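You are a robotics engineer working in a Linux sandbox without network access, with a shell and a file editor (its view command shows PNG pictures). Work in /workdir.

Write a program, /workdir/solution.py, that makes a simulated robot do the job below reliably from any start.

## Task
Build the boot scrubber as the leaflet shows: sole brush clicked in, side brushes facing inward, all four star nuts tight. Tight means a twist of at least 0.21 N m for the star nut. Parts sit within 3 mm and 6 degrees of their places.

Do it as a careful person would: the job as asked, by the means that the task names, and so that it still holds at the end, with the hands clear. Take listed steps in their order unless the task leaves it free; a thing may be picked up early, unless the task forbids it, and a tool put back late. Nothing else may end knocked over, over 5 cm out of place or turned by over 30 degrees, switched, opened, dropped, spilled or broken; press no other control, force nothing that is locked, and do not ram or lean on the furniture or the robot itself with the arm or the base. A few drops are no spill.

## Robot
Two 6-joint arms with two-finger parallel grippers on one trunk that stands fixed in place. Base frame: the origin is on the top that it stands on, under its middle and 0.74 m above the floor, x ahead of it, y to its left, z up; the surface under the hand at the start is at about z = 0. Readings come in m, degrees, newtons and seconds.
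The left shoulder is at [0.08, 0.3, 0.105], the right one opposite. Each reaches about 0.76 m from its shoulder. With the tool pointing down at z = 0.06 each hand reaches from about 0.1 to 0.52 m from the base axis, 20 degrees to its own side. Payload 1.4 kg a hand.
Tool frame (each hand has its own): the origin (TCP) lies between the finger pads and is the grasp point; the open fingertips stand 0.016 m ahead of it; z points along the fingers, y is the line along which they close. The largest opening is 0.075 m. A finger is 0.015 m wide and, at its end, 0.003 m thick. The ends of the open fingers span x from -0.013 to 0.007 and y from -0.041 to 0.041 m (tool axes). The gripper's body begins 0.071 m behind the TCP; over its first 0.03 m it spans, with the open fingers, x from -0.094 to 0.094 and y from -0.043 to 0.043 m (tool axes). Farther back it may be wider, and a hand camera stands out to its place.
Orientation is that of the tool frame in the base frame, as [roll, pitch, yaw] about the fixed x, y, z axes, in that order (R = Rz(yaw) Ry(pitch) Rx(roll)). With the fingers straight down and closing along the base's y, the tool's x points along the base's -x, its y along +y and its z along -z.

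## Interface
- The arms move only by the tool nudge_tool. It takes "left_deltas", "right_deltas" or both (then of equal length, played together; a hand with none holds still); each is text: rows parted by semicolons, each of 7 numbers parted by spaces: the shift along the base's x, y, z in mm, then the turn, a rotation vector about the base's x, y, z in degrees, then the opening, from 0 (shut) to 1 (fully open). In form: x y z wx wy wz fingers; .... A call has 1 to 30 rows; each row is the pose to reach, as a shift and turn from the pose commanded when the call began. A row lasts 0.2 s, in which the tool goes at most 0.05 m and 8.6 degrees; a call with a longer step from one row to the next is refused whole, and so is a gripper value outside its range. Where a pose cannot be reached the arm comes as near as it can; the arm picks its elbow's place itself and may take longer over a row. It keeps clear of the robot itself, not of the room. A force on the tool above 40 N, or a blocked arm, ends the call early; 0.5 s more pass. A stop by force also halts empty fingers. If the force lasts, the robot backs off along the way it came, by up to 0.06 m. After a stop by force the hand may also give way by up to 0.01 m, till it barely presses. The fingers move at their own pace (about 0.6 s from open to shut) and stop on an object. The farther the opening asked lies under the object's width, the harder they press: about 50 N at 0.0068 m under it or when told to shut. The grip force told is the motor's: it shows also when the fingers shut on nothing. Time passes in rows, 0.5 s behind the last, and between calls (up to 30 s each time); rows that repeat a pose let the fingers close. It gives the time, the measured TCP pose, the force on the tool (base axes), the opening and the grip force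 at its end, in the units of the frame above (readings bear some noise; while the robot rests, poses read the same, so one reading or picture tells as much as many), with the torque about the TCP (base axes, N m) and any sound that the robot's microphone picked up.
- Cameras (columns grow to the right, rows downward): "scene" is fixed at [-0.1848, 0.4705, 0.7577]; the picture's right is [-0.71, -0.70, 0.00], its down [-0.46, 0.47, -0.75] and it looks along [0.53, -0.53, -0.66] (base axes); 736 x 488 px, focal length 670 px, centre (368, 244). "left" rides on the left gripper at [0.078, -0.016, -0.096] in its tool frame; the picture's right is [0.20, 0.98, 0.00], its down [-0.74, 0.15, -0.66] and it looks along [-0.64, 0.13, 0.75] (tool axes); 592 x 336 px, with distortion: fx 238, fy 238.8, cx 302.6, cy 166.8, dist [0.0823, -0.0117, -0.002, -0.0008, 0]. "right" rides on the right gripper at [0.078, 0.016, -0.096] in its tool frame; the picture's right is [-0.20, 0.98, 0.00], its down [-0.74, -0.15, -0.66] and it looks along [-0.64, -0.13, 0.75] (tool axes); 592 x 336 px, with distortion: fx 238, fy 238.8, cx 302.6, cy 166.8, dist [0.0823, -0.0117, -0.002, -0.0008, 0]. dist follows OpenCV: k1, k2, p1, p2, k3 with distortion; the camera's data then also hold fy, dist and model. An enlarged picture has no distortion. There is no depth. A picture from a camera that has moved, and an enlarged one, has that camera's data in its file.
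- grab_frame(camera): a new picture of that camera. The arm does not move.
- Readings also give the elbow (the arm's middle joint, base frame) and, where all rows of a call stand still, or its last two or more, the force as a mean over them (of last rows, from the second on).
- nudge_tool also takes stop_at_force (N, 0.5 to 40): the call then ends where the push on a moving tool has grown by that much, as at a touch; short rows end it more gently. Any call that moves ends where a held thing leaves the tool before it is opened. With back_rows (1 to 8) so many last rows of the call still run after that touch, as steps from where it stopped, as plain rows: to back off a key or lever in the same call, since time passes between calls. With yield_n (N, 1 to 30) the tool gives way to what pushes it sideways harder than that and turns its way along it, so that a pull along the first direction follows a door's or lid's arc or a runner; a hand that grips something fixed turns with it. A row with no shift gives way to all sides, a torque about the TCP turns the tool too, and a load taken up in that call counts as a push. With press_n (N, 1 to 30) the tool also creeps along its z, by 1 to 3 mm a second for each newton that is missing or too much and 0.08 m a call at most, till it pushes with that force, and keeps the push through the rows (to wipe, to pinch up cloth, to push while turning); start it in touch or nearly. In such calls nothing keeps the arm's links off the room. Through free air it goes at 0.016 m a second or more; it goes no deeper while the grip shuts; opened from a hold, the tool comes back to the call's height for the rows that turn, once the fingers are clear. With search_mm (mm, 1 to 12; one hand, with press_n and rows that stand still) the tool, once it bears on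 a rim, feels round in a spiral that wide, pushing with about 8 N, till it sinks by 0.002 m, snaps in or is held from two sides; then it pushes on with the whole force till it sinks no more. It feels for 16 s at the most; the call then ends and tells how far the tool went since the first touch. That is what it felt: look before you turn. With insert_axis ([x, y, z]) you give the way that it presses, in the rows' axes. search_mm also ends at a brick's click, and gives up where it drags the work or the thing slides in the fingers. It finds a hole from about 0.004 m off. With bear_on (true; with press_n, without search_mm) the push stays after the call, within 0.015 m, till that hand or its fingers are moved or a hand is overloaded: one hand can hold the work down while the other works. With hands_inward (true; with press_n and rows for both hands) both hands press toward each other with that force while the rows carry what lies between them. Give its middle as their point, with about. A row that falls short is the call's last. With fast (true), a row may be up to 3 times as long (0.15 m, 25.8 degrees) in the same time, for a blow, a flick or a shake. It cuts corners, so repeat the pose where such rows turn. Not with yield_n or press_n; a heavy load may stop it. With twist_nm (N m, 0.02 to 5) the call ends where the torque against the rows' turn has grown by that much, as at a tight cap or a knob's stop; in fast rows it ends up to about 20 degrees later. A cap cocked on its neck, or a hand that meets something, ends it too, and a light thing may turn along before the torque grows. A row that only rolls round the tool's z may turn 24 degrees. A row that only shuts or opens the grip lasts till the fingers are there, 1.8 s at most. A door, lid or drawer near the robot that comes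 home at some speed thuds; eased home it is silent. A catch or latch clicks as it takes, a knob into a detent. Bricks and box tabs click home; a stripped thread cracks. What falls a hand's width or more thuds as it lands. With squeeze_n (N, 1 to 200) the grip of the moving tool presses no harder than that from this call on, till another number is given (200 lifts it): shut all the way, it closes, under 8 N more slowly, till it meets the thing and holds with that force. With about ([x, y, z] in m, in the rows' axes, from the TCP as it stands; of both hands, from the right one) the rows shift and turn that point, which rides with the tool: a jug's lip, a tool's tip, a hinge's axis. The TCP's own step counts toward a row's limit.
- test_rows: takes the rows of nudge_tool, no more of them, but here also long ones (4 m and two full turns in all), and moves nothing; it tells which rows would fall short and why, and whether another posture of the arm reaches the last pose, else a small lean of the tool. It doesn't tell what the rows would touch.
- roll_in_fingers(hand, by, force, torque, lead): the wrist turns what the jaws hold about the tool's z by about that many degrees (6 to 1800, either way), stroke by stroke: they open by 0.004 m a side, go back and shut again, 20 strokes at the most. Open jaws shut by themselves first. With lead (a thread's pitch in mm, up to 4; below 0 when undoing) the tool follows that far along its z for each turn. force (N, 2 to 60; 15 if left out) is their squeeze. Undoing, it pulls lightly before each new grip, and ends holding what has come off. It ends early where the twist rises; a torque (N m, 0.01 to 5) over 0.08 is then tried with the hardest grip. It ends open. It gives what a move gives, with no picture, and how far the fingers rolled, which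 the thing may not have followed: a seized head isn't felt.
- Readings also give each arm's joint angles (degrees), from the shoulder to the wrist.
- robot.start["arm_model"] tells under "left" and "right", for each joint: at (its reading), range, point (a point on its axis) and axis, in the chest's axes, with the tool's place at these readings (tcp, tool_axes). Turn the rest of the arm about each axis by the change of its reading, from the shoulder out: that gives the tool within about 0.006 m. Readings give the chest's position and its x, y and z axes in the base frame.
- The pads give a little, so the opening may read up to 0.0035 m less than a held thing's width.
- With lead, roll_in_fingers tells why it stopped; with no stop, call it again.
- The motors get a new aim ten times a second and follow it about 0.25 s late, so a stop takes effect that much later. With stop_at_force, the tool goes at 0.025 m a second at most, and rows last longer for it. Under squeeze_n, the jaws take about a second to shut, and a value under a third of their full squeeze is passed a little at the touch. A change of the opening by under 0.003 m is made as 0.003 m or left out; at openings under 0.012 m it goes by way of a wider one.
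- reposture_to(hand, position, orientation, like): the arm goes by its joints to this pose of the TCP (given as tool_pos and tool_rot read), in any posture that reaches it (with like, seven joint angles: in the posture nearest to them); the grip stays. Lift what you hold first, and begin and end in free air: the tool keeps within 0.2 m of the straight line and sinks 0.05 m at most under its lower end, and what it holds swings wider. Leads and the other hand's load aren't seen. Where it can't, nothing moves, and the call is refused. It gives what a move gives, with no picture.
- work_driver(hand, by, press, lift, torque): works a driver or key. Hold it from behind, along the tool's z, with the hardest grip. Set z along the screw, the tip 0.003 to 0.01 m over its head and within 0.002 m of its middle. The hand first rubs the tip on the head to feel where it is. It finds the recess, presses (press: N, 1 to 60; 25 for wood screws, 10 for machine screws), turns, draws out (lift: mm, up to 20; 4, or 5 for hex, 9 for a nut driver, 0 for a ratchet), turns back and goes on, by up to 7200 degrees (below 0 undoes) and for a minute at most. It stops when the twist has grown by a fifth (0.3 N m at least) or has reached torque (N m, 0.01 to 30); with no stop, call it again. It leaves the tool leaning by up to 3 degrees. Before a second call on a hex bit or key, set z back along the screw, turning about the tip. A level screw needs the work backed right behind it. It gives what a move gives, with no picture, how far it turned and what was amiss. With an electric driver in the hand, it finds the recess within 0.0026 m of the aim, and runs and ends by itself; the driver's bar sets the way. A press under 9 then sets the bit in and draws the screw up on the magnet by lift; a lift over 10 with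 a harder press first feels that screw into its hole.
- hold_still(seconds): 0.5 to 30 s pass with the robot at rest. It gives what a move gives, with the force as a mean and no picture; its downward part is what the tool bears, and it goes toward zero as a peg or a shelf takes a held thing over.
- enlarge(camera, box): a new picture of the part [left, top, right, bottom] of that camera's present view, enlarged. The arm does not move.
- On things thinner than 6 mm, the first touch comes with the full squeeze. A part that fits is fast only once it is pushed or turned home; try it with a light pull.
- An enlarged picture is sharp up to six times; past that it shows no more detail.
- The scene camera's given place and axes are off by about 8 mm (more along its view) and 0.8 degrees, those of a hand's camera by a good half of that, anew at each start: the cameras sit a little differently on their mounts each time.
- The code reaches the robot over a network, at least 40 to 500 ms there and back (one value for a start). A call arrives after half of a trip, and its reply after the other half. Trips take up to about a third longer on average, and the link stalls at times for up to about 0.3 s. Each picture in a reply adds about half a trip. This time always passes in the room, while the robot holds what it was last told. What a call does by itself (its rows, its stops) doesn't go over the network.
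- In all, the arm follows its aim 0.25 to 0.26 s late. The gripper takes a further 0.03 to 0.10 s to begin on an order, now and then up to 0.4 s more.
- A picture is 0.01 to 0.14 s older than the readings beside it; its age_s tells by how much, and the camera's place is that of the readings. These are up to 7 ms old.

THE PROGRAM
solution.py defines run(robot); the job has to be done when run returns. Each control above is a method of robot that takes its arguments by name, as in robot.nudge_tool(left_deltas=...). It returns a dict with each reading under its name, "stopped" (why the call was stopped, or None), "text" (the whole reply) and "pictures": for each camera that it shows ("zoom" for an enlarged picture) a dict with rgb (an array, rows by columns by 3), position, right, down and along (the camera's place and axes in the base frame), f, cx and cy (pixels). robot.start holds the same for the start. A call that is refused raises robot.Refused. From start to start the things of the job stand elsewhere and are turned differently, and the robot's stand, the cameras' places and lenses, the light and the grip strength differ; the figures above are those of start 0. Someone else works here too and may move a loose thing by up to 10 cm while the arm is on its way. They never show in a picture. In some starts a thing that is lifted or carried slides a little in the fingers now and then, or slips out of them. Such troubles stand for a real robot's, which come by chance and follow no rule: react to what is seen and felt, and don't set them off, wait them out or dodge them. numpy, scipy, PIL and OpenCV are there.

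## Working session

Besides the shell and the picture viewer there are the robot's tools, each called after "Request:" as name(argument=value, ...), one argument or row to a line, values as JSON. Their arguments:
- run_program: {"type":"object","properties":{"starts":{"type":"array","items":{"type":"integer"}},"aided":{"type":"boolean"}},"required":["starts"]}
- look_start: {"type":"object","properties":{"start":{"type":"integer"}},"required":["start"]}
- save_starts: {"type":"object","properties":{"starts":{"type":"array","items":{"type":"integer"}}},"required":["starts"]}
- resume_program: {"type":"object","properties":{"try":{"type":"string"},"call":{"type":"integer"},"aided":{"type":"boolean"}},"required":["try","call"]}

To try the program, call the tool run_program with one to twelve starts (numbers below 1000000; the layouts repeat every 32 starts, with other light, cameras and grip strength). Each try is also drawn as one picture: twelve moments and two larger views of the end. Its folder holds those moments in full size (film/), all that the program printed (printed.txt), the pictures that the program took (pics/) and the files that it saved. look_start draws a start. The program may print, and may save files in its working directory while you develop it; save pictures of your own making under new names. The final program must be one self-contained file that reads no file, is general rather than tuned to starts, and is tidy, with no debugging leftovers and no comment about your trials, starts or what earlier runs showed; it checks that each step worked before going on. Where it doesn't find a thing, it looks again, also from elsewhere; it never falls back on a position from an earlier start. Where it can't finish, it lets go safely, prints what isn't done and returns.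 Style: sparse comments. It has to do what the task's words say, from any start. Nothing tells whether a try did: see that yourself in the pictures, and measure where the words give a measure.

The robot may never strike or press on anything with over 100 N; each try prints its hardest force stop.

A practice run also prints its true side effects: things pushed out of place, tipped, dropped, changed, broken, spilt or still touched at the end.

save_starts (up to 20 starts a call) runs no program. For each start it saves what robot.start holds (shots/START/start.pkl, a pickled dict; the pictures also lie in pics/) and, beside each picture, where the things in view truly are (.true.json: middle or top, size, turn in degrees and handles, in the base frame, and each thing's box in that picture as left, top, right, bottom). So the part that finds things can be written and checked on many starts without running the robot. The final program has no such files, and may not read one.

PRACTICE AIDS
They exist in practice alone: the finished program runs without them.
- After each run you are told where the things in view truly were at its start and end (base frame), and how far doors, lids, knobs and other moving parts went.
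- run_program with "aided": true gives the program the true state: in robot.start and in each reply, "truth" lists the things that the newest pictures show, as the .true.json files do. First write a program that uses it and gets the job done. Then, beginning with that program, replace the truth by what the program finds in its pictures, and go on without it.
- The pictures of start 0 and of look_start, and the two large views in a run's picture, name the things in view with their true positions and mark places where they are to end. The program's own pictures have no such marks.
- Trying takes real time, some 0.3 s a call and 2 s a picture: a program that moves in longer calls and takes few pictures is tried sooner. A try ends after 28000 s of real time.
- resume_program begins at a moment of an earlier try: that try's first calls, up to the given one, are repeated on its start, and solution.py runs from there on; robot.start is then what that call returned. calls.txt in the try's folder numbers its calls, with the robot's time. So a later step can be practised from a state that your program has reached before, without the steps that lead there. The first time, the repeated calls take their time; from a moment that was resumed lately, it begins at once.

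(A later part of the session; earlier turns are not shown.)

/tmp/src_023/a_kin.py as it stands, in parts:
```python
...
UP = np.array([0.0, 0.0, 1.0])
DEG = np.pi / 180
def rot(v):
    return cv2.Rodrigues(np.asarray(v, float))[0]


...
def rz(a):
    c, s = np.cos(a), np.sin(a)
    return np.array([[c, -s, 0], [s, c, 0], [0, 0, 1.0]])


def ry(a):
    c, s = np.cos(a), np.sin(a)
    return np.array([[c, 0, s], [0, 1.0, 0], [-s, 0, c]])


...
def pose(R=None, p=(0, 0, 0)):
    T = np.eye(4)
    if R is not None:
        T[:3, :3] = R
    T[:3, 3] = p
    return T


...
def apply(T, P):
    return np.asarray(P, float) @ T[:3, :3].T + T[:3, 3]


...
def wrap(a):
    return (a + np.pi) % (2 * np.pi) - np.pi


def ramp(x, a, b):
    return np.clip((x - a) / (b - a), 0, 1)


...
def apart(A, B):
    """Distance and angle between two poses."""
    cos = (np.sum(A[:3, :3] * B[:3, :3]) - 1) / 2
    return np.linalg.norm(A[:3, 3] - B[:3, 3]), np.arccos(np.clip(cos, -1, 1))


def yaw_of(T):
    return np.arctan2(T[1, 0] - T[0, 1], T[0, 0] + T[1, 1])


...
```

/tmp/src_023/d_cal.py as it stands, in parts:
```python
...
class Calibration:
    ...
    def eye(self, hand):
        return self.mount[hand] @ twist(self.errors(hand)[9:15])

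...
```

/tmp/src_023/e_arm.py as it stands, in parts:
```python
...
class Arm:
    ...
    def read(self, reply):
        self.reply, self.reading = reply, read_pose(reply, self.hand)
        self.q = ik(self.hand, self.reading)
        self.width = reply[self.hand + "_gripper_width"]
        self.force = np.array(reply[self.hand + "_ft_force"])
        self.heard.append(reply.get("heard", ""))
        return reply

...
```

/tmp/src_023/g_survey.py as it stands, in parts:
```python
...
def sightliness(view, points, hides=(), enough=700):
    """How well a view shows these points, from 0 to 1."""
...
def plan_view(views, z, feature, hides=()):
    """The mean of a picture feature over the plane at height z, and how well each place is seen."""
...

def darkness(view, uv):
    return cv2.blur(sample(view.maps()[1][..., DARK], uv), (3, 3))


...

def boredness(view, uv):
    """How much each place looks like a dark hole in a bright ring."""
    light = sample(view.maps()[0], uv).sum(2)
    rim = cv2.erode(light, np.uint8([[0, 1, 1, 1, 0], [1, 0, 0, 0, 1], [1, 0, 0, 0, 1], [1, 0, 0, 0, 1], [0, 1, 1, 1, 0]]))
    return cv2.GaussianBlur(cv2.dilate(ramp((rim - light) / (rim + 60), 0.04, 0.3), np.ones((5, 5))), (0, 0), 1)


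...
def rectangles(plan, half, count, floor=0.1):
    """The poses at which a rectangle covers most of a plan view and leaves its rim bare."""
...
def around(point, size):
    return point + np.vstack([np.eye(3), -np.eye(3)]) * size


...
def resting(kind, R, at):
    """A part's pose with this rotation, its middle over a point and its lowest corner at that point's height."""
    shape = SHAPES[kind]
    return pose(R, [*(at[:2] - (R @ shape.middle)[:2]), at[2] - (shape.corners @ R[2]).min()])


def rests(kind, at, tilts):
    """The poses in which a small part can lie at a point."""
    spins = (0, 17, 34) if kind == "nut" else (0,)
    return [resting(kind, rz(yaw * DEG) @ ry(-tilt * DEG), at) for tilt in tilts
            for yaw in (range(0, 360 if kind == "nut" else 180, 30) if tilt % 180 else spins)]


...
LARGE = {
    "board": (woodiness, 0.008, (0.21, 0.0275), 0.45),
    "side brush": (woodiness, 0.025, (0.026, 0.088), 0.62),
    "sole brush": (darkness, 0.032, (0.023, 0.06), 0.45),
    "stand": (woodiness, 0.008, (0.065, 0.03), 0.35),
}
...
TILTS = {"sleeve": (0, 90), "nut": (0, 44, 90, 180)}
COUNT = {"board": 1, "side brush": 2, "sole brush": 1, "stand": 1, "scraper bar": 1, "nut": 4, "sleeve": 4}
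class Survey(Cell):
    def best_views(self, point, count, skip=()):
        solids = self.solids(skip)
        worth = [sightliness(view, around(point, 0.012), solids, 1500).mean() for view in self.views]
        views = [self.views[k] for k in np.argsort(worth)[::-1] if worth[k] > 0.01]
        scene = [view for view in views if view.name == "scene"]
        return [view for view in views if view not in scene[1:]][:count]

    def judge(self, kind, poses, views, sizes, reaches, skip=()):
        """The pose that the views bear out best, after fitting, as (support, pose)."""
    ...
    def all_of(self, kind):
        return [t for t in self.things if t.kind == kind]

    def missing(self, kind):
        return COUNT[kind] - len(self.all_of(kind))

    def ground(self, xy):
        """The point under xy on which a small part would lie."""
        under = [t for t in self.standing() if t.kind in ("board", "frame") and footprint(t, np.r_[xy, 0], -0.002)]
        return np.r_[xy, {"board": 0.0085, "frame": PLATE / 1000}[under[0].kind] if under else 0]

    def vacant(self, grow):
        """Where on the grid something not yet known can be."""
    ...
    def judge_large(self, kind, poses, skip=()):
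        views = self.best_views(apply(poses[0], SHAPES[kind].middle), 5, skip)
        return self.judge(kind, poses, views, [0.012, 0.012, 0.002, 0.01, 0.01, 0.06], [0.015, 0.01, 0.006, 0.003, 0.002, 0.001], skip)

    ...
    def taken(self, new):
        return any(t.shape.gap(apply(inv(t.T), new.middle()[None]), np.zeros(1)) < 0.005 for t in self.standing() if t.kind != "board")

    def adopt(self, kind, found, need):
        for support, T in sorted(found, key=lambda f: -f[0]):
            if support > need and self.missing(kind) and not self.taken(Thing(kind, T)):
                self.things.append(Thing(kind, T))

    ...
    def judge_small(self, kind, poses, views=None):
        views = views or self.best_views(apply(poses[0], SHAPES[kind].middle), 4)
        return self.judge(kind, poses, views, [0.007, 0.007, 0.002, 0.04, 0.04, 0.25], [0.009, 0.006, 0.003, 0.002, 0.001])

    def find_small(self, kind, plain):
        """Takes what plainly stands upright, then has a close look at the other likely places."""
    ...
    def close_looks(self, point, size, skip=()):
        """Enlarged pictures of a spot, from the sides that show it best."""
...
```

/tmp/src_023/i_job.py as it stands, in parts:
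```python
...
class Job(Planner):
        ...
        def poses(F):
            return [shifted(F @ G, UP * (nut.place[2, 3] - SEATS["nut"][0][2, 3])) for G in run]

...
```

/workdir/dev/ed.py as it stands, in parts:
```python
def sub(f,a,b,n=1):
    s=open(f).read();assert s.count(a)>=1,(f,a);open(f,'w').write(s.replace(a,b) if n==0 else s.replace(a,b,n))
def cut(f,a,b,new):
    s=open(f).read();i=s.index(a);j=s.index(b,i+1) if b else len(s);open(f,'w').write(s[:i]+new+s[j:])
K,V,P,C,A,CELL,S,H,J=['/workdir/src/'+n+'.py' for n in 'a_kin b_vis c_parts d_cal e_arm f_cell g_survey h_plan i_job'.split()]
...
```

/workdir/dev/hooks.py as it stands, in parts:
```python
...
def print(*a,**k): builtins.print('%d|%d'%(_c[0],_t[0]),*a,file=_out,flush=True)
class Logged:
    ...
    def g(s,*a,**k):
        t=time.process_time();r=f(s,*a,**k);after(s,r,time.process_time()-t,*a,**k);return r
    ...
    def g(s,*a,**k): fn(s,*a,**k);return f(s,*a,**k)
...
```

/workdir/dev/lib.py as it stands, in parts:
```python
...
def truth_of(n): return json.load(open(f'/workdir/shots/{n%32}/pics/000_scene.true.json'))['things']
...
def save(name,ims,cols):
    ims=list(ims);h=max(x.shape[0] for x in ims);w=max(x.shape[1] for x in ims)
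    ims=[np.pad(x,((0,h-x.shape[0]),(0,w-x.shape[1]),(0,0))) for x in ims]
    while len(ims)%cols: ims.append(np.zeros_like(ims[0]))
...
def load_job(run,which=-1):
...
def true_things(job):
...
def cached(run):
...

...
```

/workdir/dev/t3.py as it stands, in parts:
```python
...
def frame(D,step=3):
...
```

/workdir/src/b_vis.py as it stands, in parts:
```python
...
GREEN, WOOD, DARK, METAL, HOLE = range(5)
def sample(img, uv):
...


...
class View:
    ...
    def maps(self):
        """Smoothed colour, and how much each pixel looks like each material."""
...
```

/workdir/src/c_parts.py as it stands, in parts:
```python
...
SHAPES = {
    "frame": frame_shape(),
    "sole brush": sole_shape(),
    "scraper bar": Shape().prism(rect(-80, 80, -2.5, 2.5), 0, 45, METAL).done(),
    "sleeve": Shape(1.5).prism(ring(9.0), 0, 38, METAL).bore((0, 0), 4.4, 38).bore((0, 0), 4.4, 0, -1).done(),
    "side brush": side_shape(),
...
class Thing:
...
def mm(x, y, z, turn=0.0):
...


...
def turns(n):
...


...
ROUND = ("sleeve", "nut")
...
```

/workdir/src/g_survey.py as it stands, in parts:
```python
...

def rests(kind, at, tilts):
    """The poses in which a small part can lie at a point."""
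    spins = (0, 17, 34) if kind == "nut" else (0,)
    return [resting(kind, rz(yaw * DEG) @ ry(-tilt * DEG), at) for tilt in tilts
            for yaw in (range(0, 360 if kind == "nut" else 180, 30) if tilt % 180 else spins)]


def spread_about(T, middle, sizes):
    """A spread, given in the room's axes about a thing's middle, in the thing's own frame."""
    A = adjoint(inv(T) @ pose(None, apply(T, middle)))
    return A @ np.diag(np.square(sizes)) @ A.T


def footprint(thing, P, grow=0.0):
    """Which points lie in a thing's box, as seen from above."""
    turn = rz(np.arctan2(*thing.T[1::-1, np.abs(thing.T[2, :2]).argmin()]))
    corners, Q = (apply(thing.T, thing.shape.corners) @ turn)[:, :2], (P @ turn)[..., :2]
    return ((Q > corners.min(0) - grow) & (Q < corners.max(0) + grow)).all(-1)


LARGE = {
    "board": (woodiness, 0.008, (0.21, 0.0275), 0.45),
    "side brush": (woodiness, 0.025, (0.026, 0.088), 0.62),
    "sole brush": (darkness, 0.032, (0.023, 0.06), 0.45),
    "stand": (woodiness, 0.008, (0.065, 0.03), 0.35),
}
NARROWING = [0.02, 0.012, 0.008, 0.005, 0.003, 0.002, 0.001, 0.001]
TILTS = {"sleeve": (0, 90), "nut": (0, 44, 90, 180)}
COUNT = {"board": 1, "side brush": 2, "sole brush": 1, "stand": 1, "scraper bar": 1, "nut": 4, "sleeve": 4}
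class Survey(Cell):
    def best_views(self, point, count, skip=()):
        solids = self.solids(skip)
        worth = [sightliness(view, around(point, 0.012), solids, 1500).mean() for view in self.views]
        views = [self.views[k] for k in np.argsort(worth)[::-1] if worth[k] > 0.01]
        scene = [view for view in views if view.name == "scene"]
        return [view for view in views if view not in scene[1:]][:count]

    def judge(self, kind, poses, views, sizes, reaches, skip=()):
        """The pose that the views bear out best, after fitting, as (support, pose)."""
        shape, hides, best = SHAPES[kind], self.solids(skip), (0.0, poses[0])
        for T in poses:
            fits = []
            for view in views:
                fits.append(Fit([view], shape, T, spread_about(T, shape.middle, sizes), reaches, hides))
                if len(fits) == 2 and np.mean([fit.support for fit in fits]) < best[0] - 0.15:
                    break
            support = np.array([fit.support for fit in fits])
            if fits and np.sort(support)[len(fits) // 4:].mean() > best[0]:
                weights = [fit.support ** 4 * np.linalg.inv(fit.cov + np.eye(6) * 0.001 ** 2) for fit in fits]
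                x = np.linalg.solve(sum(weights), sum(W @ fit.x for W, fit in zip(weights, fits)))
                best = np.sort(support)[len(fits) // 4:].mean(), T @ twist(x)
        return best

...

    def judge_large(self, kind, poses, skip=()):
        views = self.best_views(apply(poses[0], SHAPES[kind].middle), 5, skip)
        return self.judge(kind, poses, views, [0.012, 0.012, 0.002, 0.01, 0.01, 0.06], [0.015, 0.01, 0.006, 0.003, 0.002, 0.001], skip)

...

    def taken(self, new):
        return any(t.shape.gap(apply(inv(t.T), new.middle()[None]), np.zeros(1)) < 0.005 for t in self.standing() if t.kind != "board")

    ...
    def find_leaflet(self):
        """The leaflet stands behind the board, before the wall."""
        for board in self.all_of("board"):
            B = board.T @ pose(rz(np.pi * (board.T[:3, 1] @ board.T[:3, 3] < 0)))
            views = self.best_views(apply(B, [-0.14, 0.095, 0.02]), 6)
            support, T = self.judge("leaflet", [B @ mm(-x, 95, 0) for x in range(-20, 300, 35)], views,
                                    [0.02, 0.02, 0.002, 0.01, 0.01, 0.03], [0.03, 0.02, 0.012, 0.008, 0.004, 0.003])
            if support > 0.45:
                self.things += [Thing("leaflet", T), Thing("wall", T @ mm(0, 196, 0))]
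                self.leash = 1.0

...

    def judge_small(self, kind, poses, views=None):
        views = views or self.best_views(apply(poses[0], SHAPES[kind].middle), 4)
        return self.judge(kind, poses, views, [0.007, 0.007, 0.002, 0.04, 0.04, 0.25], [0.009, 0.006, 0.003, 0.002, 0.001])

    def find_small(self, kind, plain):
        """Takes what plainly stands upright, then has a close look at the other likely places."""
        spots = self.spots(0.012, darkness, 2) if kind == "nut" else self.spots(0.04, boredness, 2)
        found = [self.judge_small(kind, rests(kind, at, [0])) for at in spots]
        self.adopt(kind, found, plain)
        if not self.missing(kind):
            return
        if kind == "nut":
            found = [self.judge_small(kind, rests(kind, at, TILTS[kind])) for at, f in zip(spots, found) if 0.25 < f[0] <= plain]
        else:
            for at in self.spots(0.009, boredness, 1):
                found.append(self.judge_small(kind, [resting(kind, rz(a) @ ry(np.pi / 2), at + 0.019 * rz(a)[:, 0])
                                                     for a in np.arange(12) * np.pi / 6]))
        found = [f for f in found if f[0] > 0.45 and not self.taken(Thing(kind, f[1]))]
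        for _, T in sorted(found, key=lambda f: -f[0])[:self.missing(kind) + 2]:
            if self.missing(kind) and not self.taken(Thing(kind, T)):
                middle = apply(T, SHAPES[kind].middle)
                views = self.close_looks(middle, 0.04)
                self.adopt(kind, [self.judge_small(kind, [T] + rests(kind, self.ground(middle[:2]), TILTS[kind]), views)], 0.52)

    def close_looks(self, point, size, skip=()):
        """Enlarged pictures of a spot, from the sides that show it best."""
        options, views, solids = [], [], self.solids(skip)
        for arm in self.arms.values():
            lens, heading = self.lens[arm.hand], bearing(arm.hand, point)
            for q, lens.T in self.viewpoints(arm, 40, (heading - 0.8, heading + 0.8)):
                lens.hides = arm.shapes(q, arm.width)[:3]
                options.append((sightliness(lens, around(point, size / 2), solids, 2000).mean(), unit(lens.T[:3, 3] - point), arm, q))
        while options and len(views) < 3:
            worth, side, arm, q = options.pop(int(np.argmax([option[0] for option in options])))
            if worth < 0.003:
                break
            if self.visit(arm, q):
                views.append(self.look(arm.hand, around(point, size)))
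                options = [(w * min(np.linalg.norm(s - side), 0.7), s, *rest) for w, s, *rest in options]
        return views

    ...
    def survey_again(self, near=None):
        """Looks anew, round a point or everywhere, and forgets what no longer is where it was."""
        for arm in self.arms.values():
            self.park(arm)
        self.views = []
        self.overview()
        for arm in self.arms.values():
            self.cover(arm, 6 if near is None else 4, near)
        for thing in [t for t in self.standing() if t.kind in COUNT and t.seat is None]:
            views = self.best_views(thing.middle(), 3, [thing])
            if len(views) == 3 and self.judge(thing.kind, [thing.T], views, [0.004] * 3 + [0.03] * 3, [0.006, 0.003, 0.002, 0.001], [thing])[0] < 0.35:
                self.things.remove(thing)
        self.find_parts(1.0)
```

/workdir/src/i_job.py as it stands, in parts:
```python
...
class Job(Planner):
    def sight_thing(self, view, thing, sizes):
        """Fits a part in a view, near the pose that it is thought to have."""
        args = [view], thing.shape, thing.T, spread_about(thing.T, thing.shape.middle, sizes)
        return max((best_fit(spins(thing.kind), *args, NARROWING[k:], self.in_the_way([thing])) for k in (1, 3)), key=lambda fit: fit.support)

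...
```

View /workdir/dev/v/a.png

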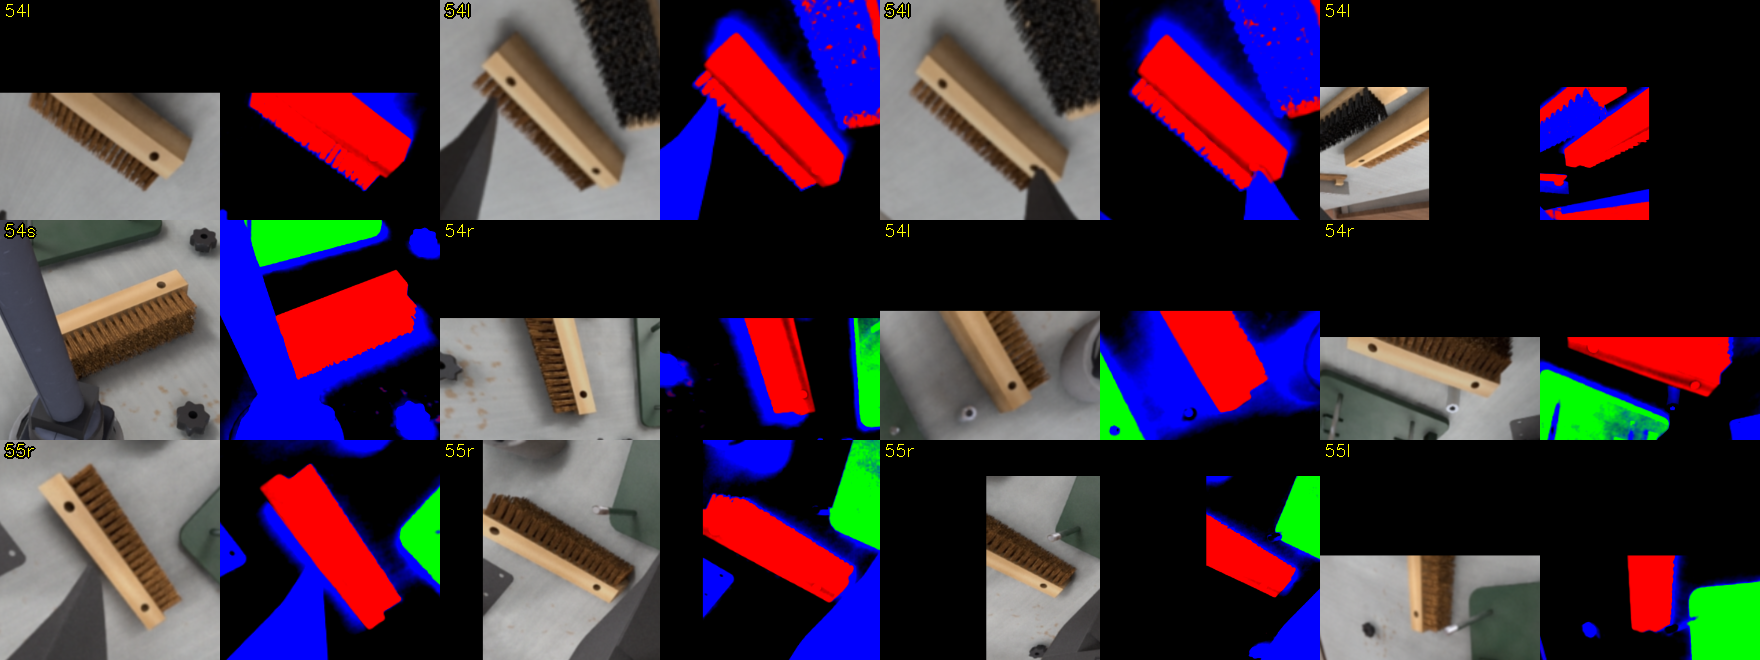

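```bash
cd /workdir && awk -F'|' '$1>=252 && $1<=356' runs/023_start54/out.txt | grep -vE "cover cpu|frame (left|right)" | cut -c1-190; ls runs/023_start54/o | awk -F_ '$1>=255 && $1<=352'
```

```text
252|599   glide left at [466.91 149.39  52.56] err [0.4  0.41 3.08] dq [ 0.15 -0.51  0.2  -0.24 -0.21 -0.01] F [-0.6  0.1 -0.2] M [0.0, -0.04, 0.04] w 15.7
253|600   grip left at [466.81 148.99  52.55] err [0.3  0.01 3.08] dq [ 0.1  -0.5   0.18 -0.22 -0.24  0.04] F [ 0.5 -0.1 -0.4] M [-0.05, 0.05, 0.02] w 29.8
254|602   glide left at [450.8  163.05  75.62] err [ 0.99 -0.85 -0.75] dq [ 0.05  0.26 -0.06 -0.29 -0.33 -0.04] F [ 1.3 -0.1  0.1] M [0.03, -0.02, -0.01] w 29.8
255|602  thing sleeve sup 0.66 113 x [ 1.07 -0.05 -0.06  0.07 -0.15 -0.01]
255|602    seat 1 off [-0.1   1.02 -0.06]
255|602 MISFIT sleeve 1.0
255|602 STEP fetch cpu 67
255|602 PLAN side brush [145.16  -3.62  21.54] tilt 0 seat 0 left cost 1.0 lean 20 skew 0 open 75 cpu 0.1
257|610   grip left at [111.03  29.11  78.21] err [-2.88  1.65  3.86] dq [-0.21 -0.81 -0.17  0.81 -0.48 -0.06] F [-0.6 -0.1  0.6] M [0.04, -0.01, -0.03] w 75.0
258|610  thing side brush sup 0.14 205 x [-1.78 -0.41  0.01 -0.   -0.   -0.59]
258|610 TROUBLE the side brush isn't where it was
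259|611   grip left at [111.03  29.21  78.11] err [-2.88  1.75  3.77] dq [-0.17 -0.75 -0.21  0.88 -0.54 -0.03] F [-0.4  0.1  1. ] M [0.0, 0.06, -0.03] w 75.0
260|613   grip left at [111.04  29.21  78.01] err [-2.88  1.75  3.67] dq [-0.17 -0.75 -0.19  0.85 -0.54 -0.03] F [ 0.  -0.4  0.7] M [-0.01, 0.03, 0.01] w 75.0
261|613  frame scene sup 0.33 27 x [ 0.67  0.41  0.   -0.    0.   -0.07] sd [2.07 1.77 1.18] REJECTED
263|619  frame scene sup 0.67 372 x [ 0.15  0.53 -0.2   0.   -0.01 -0.06] sd [1.28 0.56 1.07] 
263|619 STEP survey_again (array([ 0.15, -0.  ,  0.02]),)
290|675 ADOPT side brush 0.62 0.84(201,27,@0) 0.50(175,52,@0) 0.47(231,-0,@0) 0.35(282,-158,@0)
290|675 STEP fetch cpu 74
290|675 PLAN side brush [462.97 430.83  21.29] tilt 0 seat 0 left cost 1.1 lean 20 skew 0 open 75 cpu 0.1
292|685   grip left at [424.14 459.2   76.79] err [-4.23  1.13  2.66] dq [ 0.33 -0.64  0.31  0.52  0.17 -0.13] F [-1.7 -0.5 -0.3] M [-0.03, 0.04, 0.0] w 75.0
293|685  thing side brush sup 0.78 209 x [ 0.2  -0.05  0.15  0.08 -0.04  0.07]
296|697   settle left at [451.37 441.61  70.16] err [0.73 1.29 1.44] dq [ 0.16 -0.07 -0.2  -0.03 -0.1   0.04] F [ 1.2  1.  -0.2] M [0.0, 0.03, -0.01] w 75.0
297|701   glide left at [465.22 440.61  55.61] err [ 2.44  9.86 29.15] dq [ 0.35 -3.03 -1.75  1.5   1.97 -0.33] F [-2.2  0.2  9. ] M [0.23, -0.11, 0.06] w 74.9
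298|702   grip left at [473.97 437.55  58.2 ] err [11.19  6.8  31.74] dq [ 0.07 -3.24 -1.68 -0.23  0.7  -0.09] F [-2.3 -0.3  9.7] M [0.01, 0.04, 0.0] w 0.0
298|702 TROUBLE the side brush isn't where it was
299|703   grip left at [473.97 437.55  58.3 ] err [11.19  6.8  31.84] dq [ 0.07 -3.24 -1.7  -0.21  0.7  -0.09] F [-1.3  0.2 10.8] M [-0.01, 0.07, -0.01] w 0.0
300|705   grip left at [472.88 435.64  57.6 ] err [10.1   4.89 31.14] dq [-0.02 -3.21 -1.64  0.11  0.45 -0.07] F [-1.4 -0.8  9.4] M [0.02, 0.02, 0.01] w 14.1
301|708   glide left at [453.26 440.    68.65] err [1.27 0.74 4.63] dq [-0.14 -0.54 -0.18 -0.08  0.44 -0.1 ] F [-0.6 -0.1  0. ] M [0.01, 0.05, 0.02] w 14.1
302|708  frame scene sup 0.71 345 x [-0.15  0.08 -0.15  0.   -0.01  0.  ] sd [1.17 0.51 0.98] 
302|708 STEP survey_again (array([0.46, 0.43, 0.02]),)
330|764 ADOPT side brush 0.62 0.58(493,459,@0) 0.43(461,478,@0) 0.39(522,431,@0) 0.35(325,-129,@0)
330|764 STEP fetch cpu 80
330|764 PLAN side brush [200.55  27.41  22.25] tilt 0 seat 0 left cost 1.0 lean 20 skew 0 open 75 cpu 0.1
332|774   grip left at [169.09  56.75  76.94] err [ 0.56 -0.9   1.86] dq [-0.05  0.13 -0.53  0.35  0.07  0.24] F [-0.4  0.7 -0.3] M [0.01, -0.01, 0.03] w 74.9
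333|774  thing side brush sup 0.90 199 x [-1.49  0.5  -0.42 -0.01  0.01 -0.02]
334|779   settle left at [191.6   38.98  68.91] err [ 0.87  0.24 -0.23] dq [ 0.11  0.25 -0.22  0.18  0.05  0.24] F [-0.1 -0.7  0. ] M [0.0, 0.01, -0.03] w 74.9
335|782   glide left at [202.42  28.48  27.26] err [0.49 0.32 0.41] dq [ 0.03  0.04 -0.16  0.21  0.11  0.17] F [ 0.3 -0.5  1. ] M [0.06, 0.01, 0.01] w 74.9
336|784   grip left at [202.32  28.38  27.27] err [0.39 0.22 0.42] dq [ 0.05  0.02 -0.14  0.17  0.01  0.2 ] F [-0.4 -0.4  0.4] M [-0.09, -0.11, -0.01] w 51.5
337|787   glide left at [203.24  27.36  56.05] err [ 1.32 -0.8  -0.8 ] dq [ 0.07  0.25 -0.05 -0.31  0.09  0.15] F [ 0.7 -1.1 -1.5] M [-0.01, 0.03, -0.02] w 51.5
338|787  held sup 0.86 153 views 1 x [-0.15  0.16 -0.2   0.08 -0.02 -0.05] cpu 0.8
338|787 STEP deliver cpu 81
340|793  held sup 0.88 306 views 2 x [-0.19  0.31 -0.29  0.13 -0.02 -0.08] cpu 0.8
343|801   settle left at [417.15 188.32 155.82] err [0.36 0.04 0.28] dq [ 0.02  0.02 -0.08  0.01 -0.03  0.12] F [ 0.2  0.1 -3.5] M [0.02, -0.03, 0.03] w 51.5
345|801  held sup 0.89 459 views 3 x [-0.17  0.37 -0.35  0.14 -0.04 -0.1 ] cpu 0.7
346|806   glide left at [416.98 188.05 133.24] err [ 0.48 -0.05 -0.39] dq [-0.03  0.32 -0.37  0.28  0.07  0.1 ] F [ 0.8  0.8 -0.8] M [0.0, 0.01, 0.01] w 51.5
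347|809   glide left at [417.11 188.32 105.52] err [ 0.61  0.23 -2.1 ] dq [-0.01  0.42 -0.12  0.02  0.13  0.13] F [-0.2 -0.1 -2.3] M [0.02, 0.01, -0.03] w 51.5
348|811   glide left at [416.25 189.37  81.66] err [-0.25  1.27  0.05] dq [ 0.13 -0.06  0.05  0.11  0.09  0.13] F [-0.4 -0.5 -1.4] M [0.01, 0.04, 0.02] w 51.5
349|813   grip left at [416.24 188.76  81.86] err [-0.25  0.67  0.24] dq [ 0.04 -0.02 -0.04  0.17  0.08  0.14] F [-0.1 -0.1  0. ] M [0.01, 0.04, -0.01] w 65.6
350|815   glide left at [410.   196.84 112.68] err [ 0.95 -0.48 -1.88] dq [-0.03  0.27  0.09 -0.32 -0.04  0.07] F [ 0.2 -0.6  0.1] M [0.02, 0.01, 0.01] w 65.6
351|815  thing side brush sup 0.82 146 x [ 0.74 -0.09 -0.6   0.12  0.04 -0.15]
351|815    seat 0 off [ 0.75 -0.14 -0.6 ]
351|815 MISFIT side brush 1.0
351|815 STEP fetch cpu 83
351|815 STEP survey_again ()
255_frame.jpg
255_sleeve.jpg
258_sidebrush.jpg
261_frame.jpg
263_frame.jpg
293_sidebrush.jpg
302_frame.jpg
333_sidebrush.jpg
338_held.jpg
340_held.jpg
341_frame.jpg
344_frame.jpg
345_held.jpg
351_frame.jpg
351_sidebrush.jpg
```

```bash
cd /workdir && cat dev/oddness.txt && cat dev/ed.py && python3 - <<'EOF'
exec(open('/workdir/dev/ed.py').read())
cut(S,'def darkness(view, uv):','def boredness(view, uv):','''def blackness(view, uv):
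    light = ramp(sample(view.maps()[0], uv).mean(2), 90, 55)
    return cv2.blur(light * (1 - sample(view.maps()[1][..., GREEN], uv)), (3, 3))


def darkness(view, uv):
    return blackness(view, uv) * (1 - sample(view.maps()[1][..., WOOD], uv))


def woodiness(view, uv):
    return np.maximum(sample(view.maps()[1][..., WOOD], uv), blackness(view, uv))


''')
EOF
sed -n 36,56p src/g_survey.py
```

```text
def oddness(view, uv):
    """How much each place differs from its surroundings."""
    flat = np.clip(sample(view.maps()[0], uv), 0, 255).astype(np.uint8)
    usual = cv2.medianBlur(flat, 17).astype(np.float32)
    change = np.abs(flat - usual).sum(2) / (usual.sum(2) + 60)
    return cv2.GaussianBlur(ramp(change, 0.02, 0.2), (0, 0), 1.5)


def sub(f,a,b,n=1):
    s=open(f).read();assert s.count(a)>=1,(f,a);open(f,'w').write(s.replace(a,b) if n==0 else s.replace(a,b,n))
def cut(f,a,b,new):
    s=open(f).read();i=s.index(a);j=s.index(b,i+1) if b else len(s);open(f,'w').write(s[:i]+new+s[j:])
K,V,P,C,A,CELL,S,H,J=['/workdir/src/'+n+'.py' for n in 'a_kin b_vis c_parts d_cal e_arm f_cell g_survey h_plan i_job'.split()]
HOOKS='/workdir/dev/hooks.py'
    return sample(view.maps()[1][..., GREEN], uv)


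def blackness(view, uv):
    light = ramp(sample(view.maps()[0], uv).mean(2), 90, 55)
    return cv2.blur(light * (1 - sample(view.maps()[1][..., GREEN], uv)), (3, 3))


def darkness(view, uv):
    return blackness(view, uv) * (1 - sample(view.maps()[1][..., WOOD], uv))


def woodiness(view, uv):
    return np.maximum(sample(view.maps()[1][..., WOOD], uv), blackness(view, uv))


def boredness(view, uv):
    """How much each place looks like a dark hole in a bright ring."""
    light = sample(view.maps()[0], uv).sum(2)
    rim = cv2.erode(light, np.uint8([[0, 1, 1, 1, 0], [1, 0, 0, 0, 1], [1, 0, 0, 0, 1], [1, 0, 0, 0, 1], [0, 1, 1, 1, 0]]))
    return cv2.GaussianBlur(cv2.dilate(ramp((rim - light) / (rim + 60), 0.04, 0.3), np.ones((5, 5))), (0, 0), 1)
```

```bash
cd /workdir && python3 - <<'EOF'
exec(open('/workdir/dev/lib.py').read())
import collections
for n in range(32):
    out=[]
    for c in('scene','left','right'):
        f=f'shots/{n}/pics/000_{c}.true.json'
        out.append(len(json.load(open(f))['things']) if os.path.exists(f) else None)
    print(n,out,end='; ')
print(json.load(open('shots/23/pics/000_scene.true.json'))['things'][:2])
print(collections.Counter(t['name'] for t in truth_of(23)))
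EOF
cat dev/layouts.py | head -20
```

```text
0 [16, 16, 16]; 1 [16, 16, 16]; 2 [16, 16, 16]; 3 [16, 16, 16]; 4 [16, 16, 16]; 5 [14, 14, 14]; 6 [16, 16, 16]; 7 [16, 16, 16]; 8 [16, 16, 16]; 9 [15, 15, 15]; 10 [16, 16, 16]; 11 [16, 16, 16]; 12 [15, 15, 15]; 13 [16, 16, 16]; 14 [16, 16, 16]; 15 [16, 16, 16]; 16 [16, 16, 16]; 17 [15, 15, 15]; 18 [16, 16, 16]; 19 [16, 16, 16]; 20 [15, 15, 15]; 21 [16, 16, 16]; 22 [16, 16, 16]; 23 [14, 14, 14]; 24 [16, 16, 16]; 25 [16, 16, 16]; 26 [16, 16, 16]; 27 [16, 16, 16]; 28 [16, 16, 16]; 29 [16, 16, 16]; 30 [16, 16, 16]; 31 [16, 16, 16]; [{'name': 'scrubber frame', 'centre': [0.231, 0.099, 0.058], 'size': [0.25, 0.225, 0.115], 'yaw': -163.0, 'tilt': 0, 'foot_top_z': [0.0, 0.115], 'box': [295, 201, 415, 305]}, {'name': 'side brush', 'centre': [0.131, -0.106, 0.022], 'size': [0.052, 0.176, 0.044], 'yaw': 95.0, 'tilt': 1, 'foot_top_z': [0.0, 0.044], 'box': [323, 296, 396, 351]}]
Counter({'star nut': 4, 'spacer sleeve': 3, 'scrubber frame': 1, 'side brush': 1, 'scraper bar': 1, 'sole brush': 1, 'slotted stand': 1, 'long peg board': 1, 'leaflet': 1})
import json,numpy as np,cv2,pickle
def things(s):
    return json.load(open(f'/workdir/shots/{s}/pics/000_scene.true.json'))['things']
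if __name__=='__main__':
  tiles=[]
  for s in range(32):
    im=np.full((250,400,3),255,np.uint8)
    def P(x,y): return (int(200-y*320),int(235-x*320))
    for t in things(s):
        c=np.array(t['centre'][:2]);a=np.radians(t['yaw']);R=np.array([[np.cos(a),-np.sin(a)],[np.sin(a),np.cos(a)]])
        h=np.array(t['size'][:2])/2
        col={'scrubber frame':(0,120,0),'side brush':(0,120,220),'scraper bar':(120,120,120),'spacer sleeve':(255,0,0),'sole brush':(0,0,0),'star nut':(0,0,255)}.get(t['name'],(150,200,200))
        if t['name'] in('spacer sleeve','star nut'):
            cv2.circle(im,P(*c),int(h[0]*320),col,-1 if t['tilt']<5 else 1)
            if t['tilt']>5 or t['foot_top_z'][0]>0.003: cv2.circle(im,P(*c),9,col,1)
        else:
            pts=np.array([P(*(c+R@(h*k))) for k in ([1,1],[1,-1],[-1,-1],[-1,1])])
            cv2.polylines(im,[pts],True,col,1)
            cv2.line(im,P(*c),P(*(c+R@np.array([h[0],0]))),col,1)
    for y in(.3,-.3): cv2.circle(im,P(.06,y),10,(0,0,0),1)
```

```bash
cd /workdir && python3 - <<'EOF'
exec(open('/workdir/dev/ed.py').read())
cut(S,'def rests(kind, at, tilts):','def spread_about','''def rests(kind, at, tilts):
    """The poses in which a small part can lie at a point."""
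    return [resting(kind, rz(yaw * DEG) @ ry(-tilt * DEG) @ rz(spin * DEG), at) for tilt in tilts
            for yaw in (range(0, 360 if kind == "nut" else 180, 30) if tilt % 180 else [0])
            for spin in ((0, 17, 34) if kind == "nut" else [0])]


def levelled(T, middle):
    """A pose that leans by a few degrees only, set upright."""
    axis = np.cross(T[:3, 2], UP) * np.sign(T[2, 2])
    R = rot(axis) @ T[:3, :3] if np.linalg.norm(axis) < 5 * DEG else T[:3, :3]
    return pose(R, apply(T, middle) - R @ middle)


''')
cut(S,'LARGE = {','NARROWING','''LARGE = {
    "board": (woodiness, 0.008, (0.21, 0.0275)),
    "side brush": (woodiness, 0.025, (0.026, 0.088)),
    "sole brush": (blackness, 0.032, (0.023, 0.06)),
    "stand": (woodiness, 0.008, (0.065, 0.03)),
}
PLAIN = {"board": 0.55, "side brush": 0.72, "sole brush": 0.65, "stand": 0.6, "scraper bar": 0.55, "nut": 0.68, "sleeve": 0.64}
''')
cut(S,'    def best_views(self, point, count, skip=()):','    def judge(','''    def best_views(self, points, count, skip=()):
        solids = self.solids(skip)
        worth = [sightliness(view, points, solids, 1500).mean() for view in self.views]
        views = [self.views[k] for k in np.argsort(worth)[::-1] if worth[k] > 0.01]
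        scene = [view for view in views if view.name == "scene"]
        return [view for view in views if view not in scene[1:]][:count]

''')
cut(S,'    def judge_large(self','    def taken(self','''    def judge_large(self, kind, poses, views=None):
        kind = "stand and bar" if kind == "stand" and self.missing("scraper bar") else kind
        views = views or self.best_views(extremes(kind, poses[0]), 5)
        return self.judge(kind, poses, views, [0.012, 0.012, 0.002, 0.01, 0.01, 0.06], [0.015, 0.01, 0.006, 0.003, 0.002, 0.001])

    def large_candidates(self, kind):
        feature, z, half = LARGE[kind]
        plan, weight = plan_view(self.views, z, feature, self.solids())
        return [self.judge_large(kind, [T @ S for S in turns(2 if kind == "side brush" else 1)])
                for T in rectangles(plan ** 3 * ramp(weight, 0, 0.2) * self.vacant(0), half, 8, 0.12)]

''')
cut(S,'    def find_small(self, kind, plain):','    def close_looks','''    def candidates(self, kind):
        """The likely poses of a kind of thing, each with its support in the pictures so far."""
        if kind in LARGE:
            return self.large_candidates(kind)
        if kind == "scraper bar":
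            return [self.judge_large(kind, [stand.T @ mm(0, 0, 8.5)]) for stand in self.all_of("stand")]
        spots = self.spots(0.012, darkness, 2) if kind == "nut" else self.spots(0.04, boredness, 2)
        return [self.judge_small(kind, rests(kind, at, [0])) for at in spots]

    def lying_sleeves(self):
        return [self.judge_small("sleeve", [resting("sleeve", S[:3, :3] @ ry(np.pi / 2), at + 0.019 * S[:3, 0]) for S in turns(12)])
                for at in self.spots(0.009, boredness, 1)]

    def examine(self, kind, T):
        """Has a close look at a doubtful find; gives its support and pose."""
        shape = SHAPES[kind]
        middle = apply(T, shape.middle)
        views = self.close_looks(middle, np.linalg.norm(shape.high - shape.middle) + 0.018)
        if kind not in ROUND:
            along = np.eye(3)[np.argmax(shape.high - shape.low)] * np.max(shape.high - shape.low)
            return self.judge_large(kind, [T @ pose(S[:3, :3], along * u) for S in turns(2) for u in (0, -0.12, 0.12, -0.24, 0.24)], views)
        args = views, [0.007, 0.007, 0.004, 0.15, 0.15, 0.25], [0.009, 0.006, 0.003, 0.002, 0.001]
        T = self.judge(kind, [T] + rests(kind, self.ground(middle[:2]), TILTS[kind]), *args)[1]
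        support, T = self.judge(kind, [T], *args)
        return support, levelled(T, shape.middle)

    def find(self, kind, trust=True):
        """Takes what is plain to see, then examines the other likely places."""
        found = self.candidates(kind)
        self.adopt(kind, found, PLAIN[kind] if trust else 1)
        if kind == "sleeve" and self.missing(kind):
            found += self.lying_sleeves()
        found = [(support, T) for support, T in found if support > 0.3 and not self.taken(Thing(kind, T))]
        for _, T in sorted(found, key=lambda f: -f[0])[:self.missing(kind) + 2]:
            if self.missing(kind) and not self.taken(Thing(kind, T)):
                self.adopt(kind, [self.examine(kind, T)], PLAIN[kind] - 0.15)

''')
sub(S,'def footprint(','''def extremes(kind, T):
    """Points along the top of a thing at pose T."""
    corners = apply(T, SHAPES[kind].corners)
    along = (corners - corners.mean(0)) @ T[:3, np.argmax(SHAPES[kind].high - SHAPES[kind].low)]
    return np.vstack([around(corners.mean(0) + T[:3, np.argmax(SHAPES[kind].high - SHAPES[kind].low)] * u, 0.012) for u in (along.min(), 0, along.max())])


def footprint(''')
sub(S,'views = self.best_views(apply(B, [-0.14, 0.095, 0.02]), 6)','views = self.best_views(around(apply(B, [-0.14, 0.095, 0.02]), 0.012), 6)')
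sub(S,'views = views or self.best_views(apply(poses[0], SHAPES[kind].middle), 4)','views = self.best_views(extremes(kind, poses[0]), 4)')
sub(S,'def judge_small(self, kind, poses, views=None):','def judge_small(self, kind, poses):')
sub(S,'views = self.best_views(thing.middle(), 3, [thing])','views = self.best_views(extremes(thing.kind, thing.T), 3, [thing])')
cut(S,'def extremes(kind, T):','def footprint(','''def longest(kind):
    """A thing's longest side, as a vector in its own frame."""
    size = SHAPES[kind].high - SHAPES[kind].low
    return np.eye(3)[size.argmax()] * size.max()


def extremes(kind, T):
    """Points round the middle and the ends of a thing at pose T."""
    return np.vstack([around(apply(T, SHAPES[kind].middle + longest(kind) * u), 0.012) for u in (-0.45, 0, 0.45)])


''')
sub(S,'''            along = np.eye(3)[np.argmax(shape.high - shape.low)] * np.max(shape.high - shape.low)
            return self.judge_large(kind, [T @ pose(S[:3, :3], along * u) for S in turns(2) for u in (0, -0.12, 0.12, -0.24, 0.24)], views)''',
'''            shifts = np.outer((0, -0.12, 0.12, -0.24, 0.24), longest(kind))
            return self.judge_large(kind, [T @ pose(S[:3, :3], d) for S in turns(2) for d in shifts], views)''')
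EOF
cat > dev/ev.py <<'EOF'
exec(open('/workdir/dev/lib.py').read())
def first(run):
    if run.startswith('021'):
        job=cached(run);job.things=[Thing(*t) for t in pickle.load(open(f'/tmp/big_{run}.pkl','rb'))];return job
    return load_job(run,sorted(int(f.split('_')[-1][:-4]) for f in glob.glob(f'/workdir/runs/{run}/state_*.pkl'))[0])
def tagger(job):
    tt=true_things(job)
    def tag(kind,T):
        c=[t for t in tt if t.kind==kind];m=apply(T,SHAPES[kind].middle)
        if not c: return '?'
        t=min(c,key=lambda t:np.linalg.norm(t.centre[:2]-m[:2]));d=np.linalg.norm(t.centre[:2]-m[:2])*1000
        a=0 if kind in ROUND else wrap((yaw_of(T)-yaw_of(t.T))*(1 if kind=='side brush' else 2))/DEG/(1 if kind=='side brush' else 2)
        return '%.0f'%d+('@%d'%t.tilt if t.tilt>4 else '') if d<15 and abs(a)<10 else 'X'
    return tt,tag
if __name__=='__main__':
  kinds=[k for k in COUNT if sys.argv[1]=='all' or k[:4] in sys.argv[1]]
  for run in [os.path.basename(r) for p in sys.argv[2:] for r in sorted(glob.glob('/workdir/runs/'+p))]:
    job=first(run);tt,tag=tagger(job);t0=time.time();s=[];job.things=[t for t in job.things if t.kind in('leaflet','wall')]
    for k in COUNT:
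        if k in kinds:
            fs=sorted(job.candidates(k),key=lambda f:-f[0]);good=[f for f in fs if tag(k,f[1])!='X'];bad=[f for f in fs if tag(k,f[1])=='X']
            uniq=[];[uniq.append(f) for f in good if all(apart(f[1],g[1])[0]>.015 for g in uniq)]
            s.append(k[:4]+' '+' '.join('%.0f(%s)'%(f[0]*100,tag(k,f[1])) for f in uniq)+' MISS'*(len(uniq)<sum(t.kind==k for t in tt))+(' X%.0f'%(bad[0][0]*100) if bad else ''))
            job.things+=[Thing(k,f[1]) for f in uniq]
        else: job.things+=[t for t in tt if t.kind==k and t.tilt<5]
    print(run[:3],run[9:],'%.0fs'%(time.time()-t0),' | '.join(s),flush=True)
EOF
(python3 dev/ev.py all '021_*' > /tmp/e1 2>&1 & python3 dev/ev.py all '022_*' '023_*' > /tmp/e2 2>&1; wait); cat /tmp/e1 /tmp/e2
```

```text
021 0 32s boar 64(2) X53 | side 87(3) 68(5) X49 | sole 61(3) X45 | stan 64(6) X40 | scra 72(6) | nut 73(1) 67(3) 66(2) 44(4@41) X37 | slee 75(7) 75(5) 69(3) 67(4) X46
021 11 31s boar 72(2) X51 | side 90(2) 88(5) X38 | sole 77(4) X49 | stan 73(4) X48 | scra 80(3) | nut 76(4) 74(4) 70(6) 36(6@46) X36 | slee 80(10) 73(3) 70(3) 57(5) 32(13) X56
021 15 29s boar 61(2) X49 | side 91(3) 87(3) X56 | sole 62(2) X42 | stan 74(3) X43 | scra 81(3) | nut 75(2) 74(1) 71(2) 41(5@90) X35 | slee 79(2) 78(3) 77(2) 75(2) X57
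021 19 31s boar 60(4) X45 | side 88(6) 87(1) X57 | sole 62(9) X54 | stan 71(8) X45 | scra 75(9) | nut 75(1) 72(4) 71(7) 51(10) X34 | slee 76(5) 74(3) 59(10) MISS X56
021 20 28s boar 64(1) X49 | side 88(4) 87(2) X57 | sole 66(2) X42 | stan 70(2) X44 | scra 78(3) | nut 72(1) 68(2) 67(2) X74 | slee 74(2) 72(1) 70(1) 70(5) X48
021 22 26s boar 67(2) X65 | side 89(1) MISS X74 | sole 48(2) X19 | stan 70(1) X45 | scra 77(0) | nut 78(0) 76(1) 75(1) 73(1) X10 | slee 78(0) 78(1) 76(0) 76(2) X49
021 3 27s boar 63(1) X53 | side 92(1) 90(2) X63 | sole 76(2) X48 | stan 75(2) X41 | scra 77(2) | nut 74(2) 74(1) 72(0) 72(1) X26 | slee 78(1) 78(0) 76(0) 75(1) X52
021 30 27s boar 69(3) X54 | side 91(2) 88(2) X53 | sole 65(1) X41 | stan 73(2) X29 | scra 76(2) | nut 77(2) 74(2) 70(1) 70(3) X33 | slee 80(2) 75(2) 74(1) MISS X56
021 31 27s boar 62(1) X45 | side 87(2) 87(1) X31 | sole 67(2) X40 | stan 72(1) X45 | scra 77(1) | nut 72(1) 69(2) 66(1) 64(2) X24 | slee 76(0) 74(1) 70(0) MISS X58
021 4 30s boar 64(2) X51 | side 86(2) 85(0) X52 | sole 68(3) X42 | stan 75(2) X42 | scra 80(2) | nut 76(2) 75(1) 73(2) 69(2) X29 | slee 84(1) 79(3) 77(2) 74(1) X54
021 6 28s boar 63(2) X53 | side 87(2) 71(1) X58 | sole 67(2) X39 | stan 73(3) X41 | scra 79(3) | nut 72(1) 71(1) 68(2) 67(1) X28 | slee 74(1) 74(1) 71(2) 67(2) X41
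021 7 27s boar 69(1) X55 | side 90(2) 78(0) X54 | sole 61(1) X33 | stan 73(1) X44 | scra 77(1) | nut 73(1) 64(2) 60(8) 43(2@90) X17 | slee 74(1) 69(1) 68(1) 67(2) X51
022 14 30s boar 64(2) X51 | side 89(2) 70(1) X53 | sole 66(1) X35 | stan 73(2) X24 | scra 77(1) | nut 74(1) 73(2) 72(2) 71(1) X30 | slee 73(1) 73(2) 71(2) 66(2) X42
022 3 29s boar 68(2) X57 | side 91(2) 89(2) X59 | sole 74(3) X51 | stan 74(2) X38 | scra 77(2) | nut 76(2) 75(1) 73(1) 72(2) X29 | slee 79(1) 78(1) 77(1) 75(1) X49
022 31 30s boar 62(1) X50 | side 89(1) 86(1) X59 | sole 70(2) X43 | stan 75(1) X46 | scra 82(1) | nut 73(1) 71(1) 71(1) 70(1) X24 | slee 73(1) 73(0) 73(0) MISS X49
022 6 28s boar 64(1) X48 | side 84(1) 82(1) X53 | sole 68(1) X36 | stan 76(2) X40 | scra 84(2) | nut 72(1) 72(1) 70(2) 68(2) X28 | slee 74(1) 73(1) 70(1) 66(2) X42
023 1 27s boar 70(1) X54 | side 88(1) 78(1) X50 | sole 66(0) X46 | stan 77(1) X38 | scra 77(1) | nut 76(2) 74(3) 73(1) 72(3) X40 | slee 78(2) 78(1) 74(0) 67(1) X50
023 32 28s boar 66(3) X52 | side 87(1) 78(2) X55 | sole 66(2) X43 | stan 74(3) X39 | scra 74(3) | nut 75(2) 74(4) 73(2) 43(4@41) 34(14) X35 | slee 73(4) 73(3) 70(2) 69(2) X52
023 39 28s boar 63(1) X53 | side 82(1) 76(3) X47 | sole 58(3) X37 | stan 74(1) X39 | scra 83(2) | nut 75(2) 72(4) 69(6) 38(4@90) X16 | slee 77(2) 71(2) 71(0) 69(2) X50
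023 40 27s boar 62(1) X45 | side 87(1) 87(0) X46 | sole 68(1) X40 | stan 72(2) X35 | scra 85(1) | nut 76(2) 75(2) 74(1) 72(2) X32 | slee 77(1) 72(0) 70(1) 70(0) X46
023 44 25s boar 66(2) X54 | side 91(0) 90(1) X60 | sole 74(0) X51 | stan 76(1) X37 | scra 84(0) | nut 76(1) 74(1) 72(2) 70(2) X32 | slee 77(2) 75(1) 74(1) 70(2) X60
023 51 29s boar 67(2) X50 | side 89(2) 89(2) X59 | sole 60(2) X44 | stan 74(3) X47 | scra 79(2) | nut 77(0) 75(2) 74(1) 69(2) X33 | slee 77(1) 76(2) 74(1) MISS X57
023 54 27s boar 70(0) X50 | side 89(0) MISS X59 | sole 63(1) X44 | stan 61(2) X39 | scra 76(0) | nut 77(1) 77(0) 74(1) 72(1) X20 | slee 81(1) 78(1) 74(1) 73(1) X42
023 55 28s boar 64(3) X45 | side 84(3) X51 | sole 63(1) X36 | stan 70(3) X28 | scra 77(2) | nut 73(3) 73(3) 71(3) 70(3@9) X31 | slee 71(2) 66(2) 65(2) X70
```

```bash
cd /workdir && cat > dev/ev2.py <<'EOF'
exec(open('/workdir/dev/ev.py').read().split('if __name__')[0])
kind=sys.argv[1];ims=[]
for run in sys.argv[2:]:
    job=first(run);tt,tag=tagger(job);job.things=[t for t in job.things if t.kind in('leaflet','wall')]+[t for t in tt if t.kind in list(COUNT)[:list(COUNT).index(kind)]]
    print([(t.centre*1000,round(yaw_of(t.T)/DEG)) for t in tt if t.kind==kind])
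    for s,T in job.candidates(kind): print('  %.2f'%s,apply(T,SHAPES[kind].middle)*1000,round(yaw_of(T)/DEG),tag(kind,T))
    feature,z,half=LARGE[kind];plan,w=plan_view(job.views,z,feature,job.solids())
    ims.append(cv2.resize((np.dstack([np.clip(w,0,1)*.5,plan*job.vacant(0),plan])*255).astype(np.uint8)[::-1,::-1],None,fx=1.5,fy=1.5))
save('a',ims,2)
EOF
python3 dev/ev2.py "side brush" 021_start22 023_start54 023_start55 023_start39
```

```text
[(array([483.44, 456.67,  22.  ]), 52), (array([148.44,   1.67,  22.  ]), -135)]
  0.89 [149.05   1.69  21.84] -135 1
  0.74 [467.96 437.01  21.97] -129 X
  0.37 [ 144.7  -667.69   21.42] -13 X
  0.24 [426.63 354.35  22.87] 31 X
  0.52 [174.89 -25.03  21.62] -135 X
  0.53 [124.48  25.75  21.28] -135 X
  0.28 [ 152.58 -636.37   21.64] -13 X
  0.18 [626.42 313.41  22.33] -20 X
[(array([479.52, 451.12,  22.  ]), 52), (array([144.52,  -3.88,  22.  ]), -135)]
  0.89 [144.46  -3.53  22.06] -135 0
  0.32 [429.76 346.12  21.66] 33 X
  0.59 [471.82 439.09  20.68] -129 X
  0.51 [169.38 -29.06  22.42] -135 X
  0.49 [117.23  23.77  23.19] -135 X
  0.28 [406.65 382.38  21.25] 33 X
  0.21 [638.   312.33  21.88] -21 X
  0.41 [500.86 408.1   26.69] -127 X
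[(array([ 133.76, -109.43,   22.  ]), 95)]
  0.84 [ 131.53 -108.03   21.68] 95 3
  0.35 [301.52 294.95  19.73] 83 X
  0.30 [ 197.45 -744.34   22.61] -92 X
  0.50 [ 169.07 -105.02   21.06] 95 X
  0.28 [ 450.3  -745.77   21.5 ] -90 X
  0.15 [477.79 724.6   20.38] -89 X
  0.51 [  90.49 -111.6    21.8 ] 95 X
  0.34 [ 398.45 -749.26   21.62] -90 X
[(array([226.18, 382.42,  22.  ]), -154), (array([ 379.18, -376.58,   22.  ]), 19)]
  0.82 [ 380.44 -376.31   22.26] 20 1
  0.33 [210.47 199.1   22.78] 96 X
  0.76 [223.01 381.97  21.47] -154 3
  0.45 [ 393.93 -412.9    21.13] 20 X
  0.47 [ 368.93 -343.5    21.7 ] 20 X
  0.25 [253.74 204.39  21.32] 96 X
  0.45 [239.75 347.42  21.74] -154 X
  0.22 [170.52 193.64  22.38] -84 X
```

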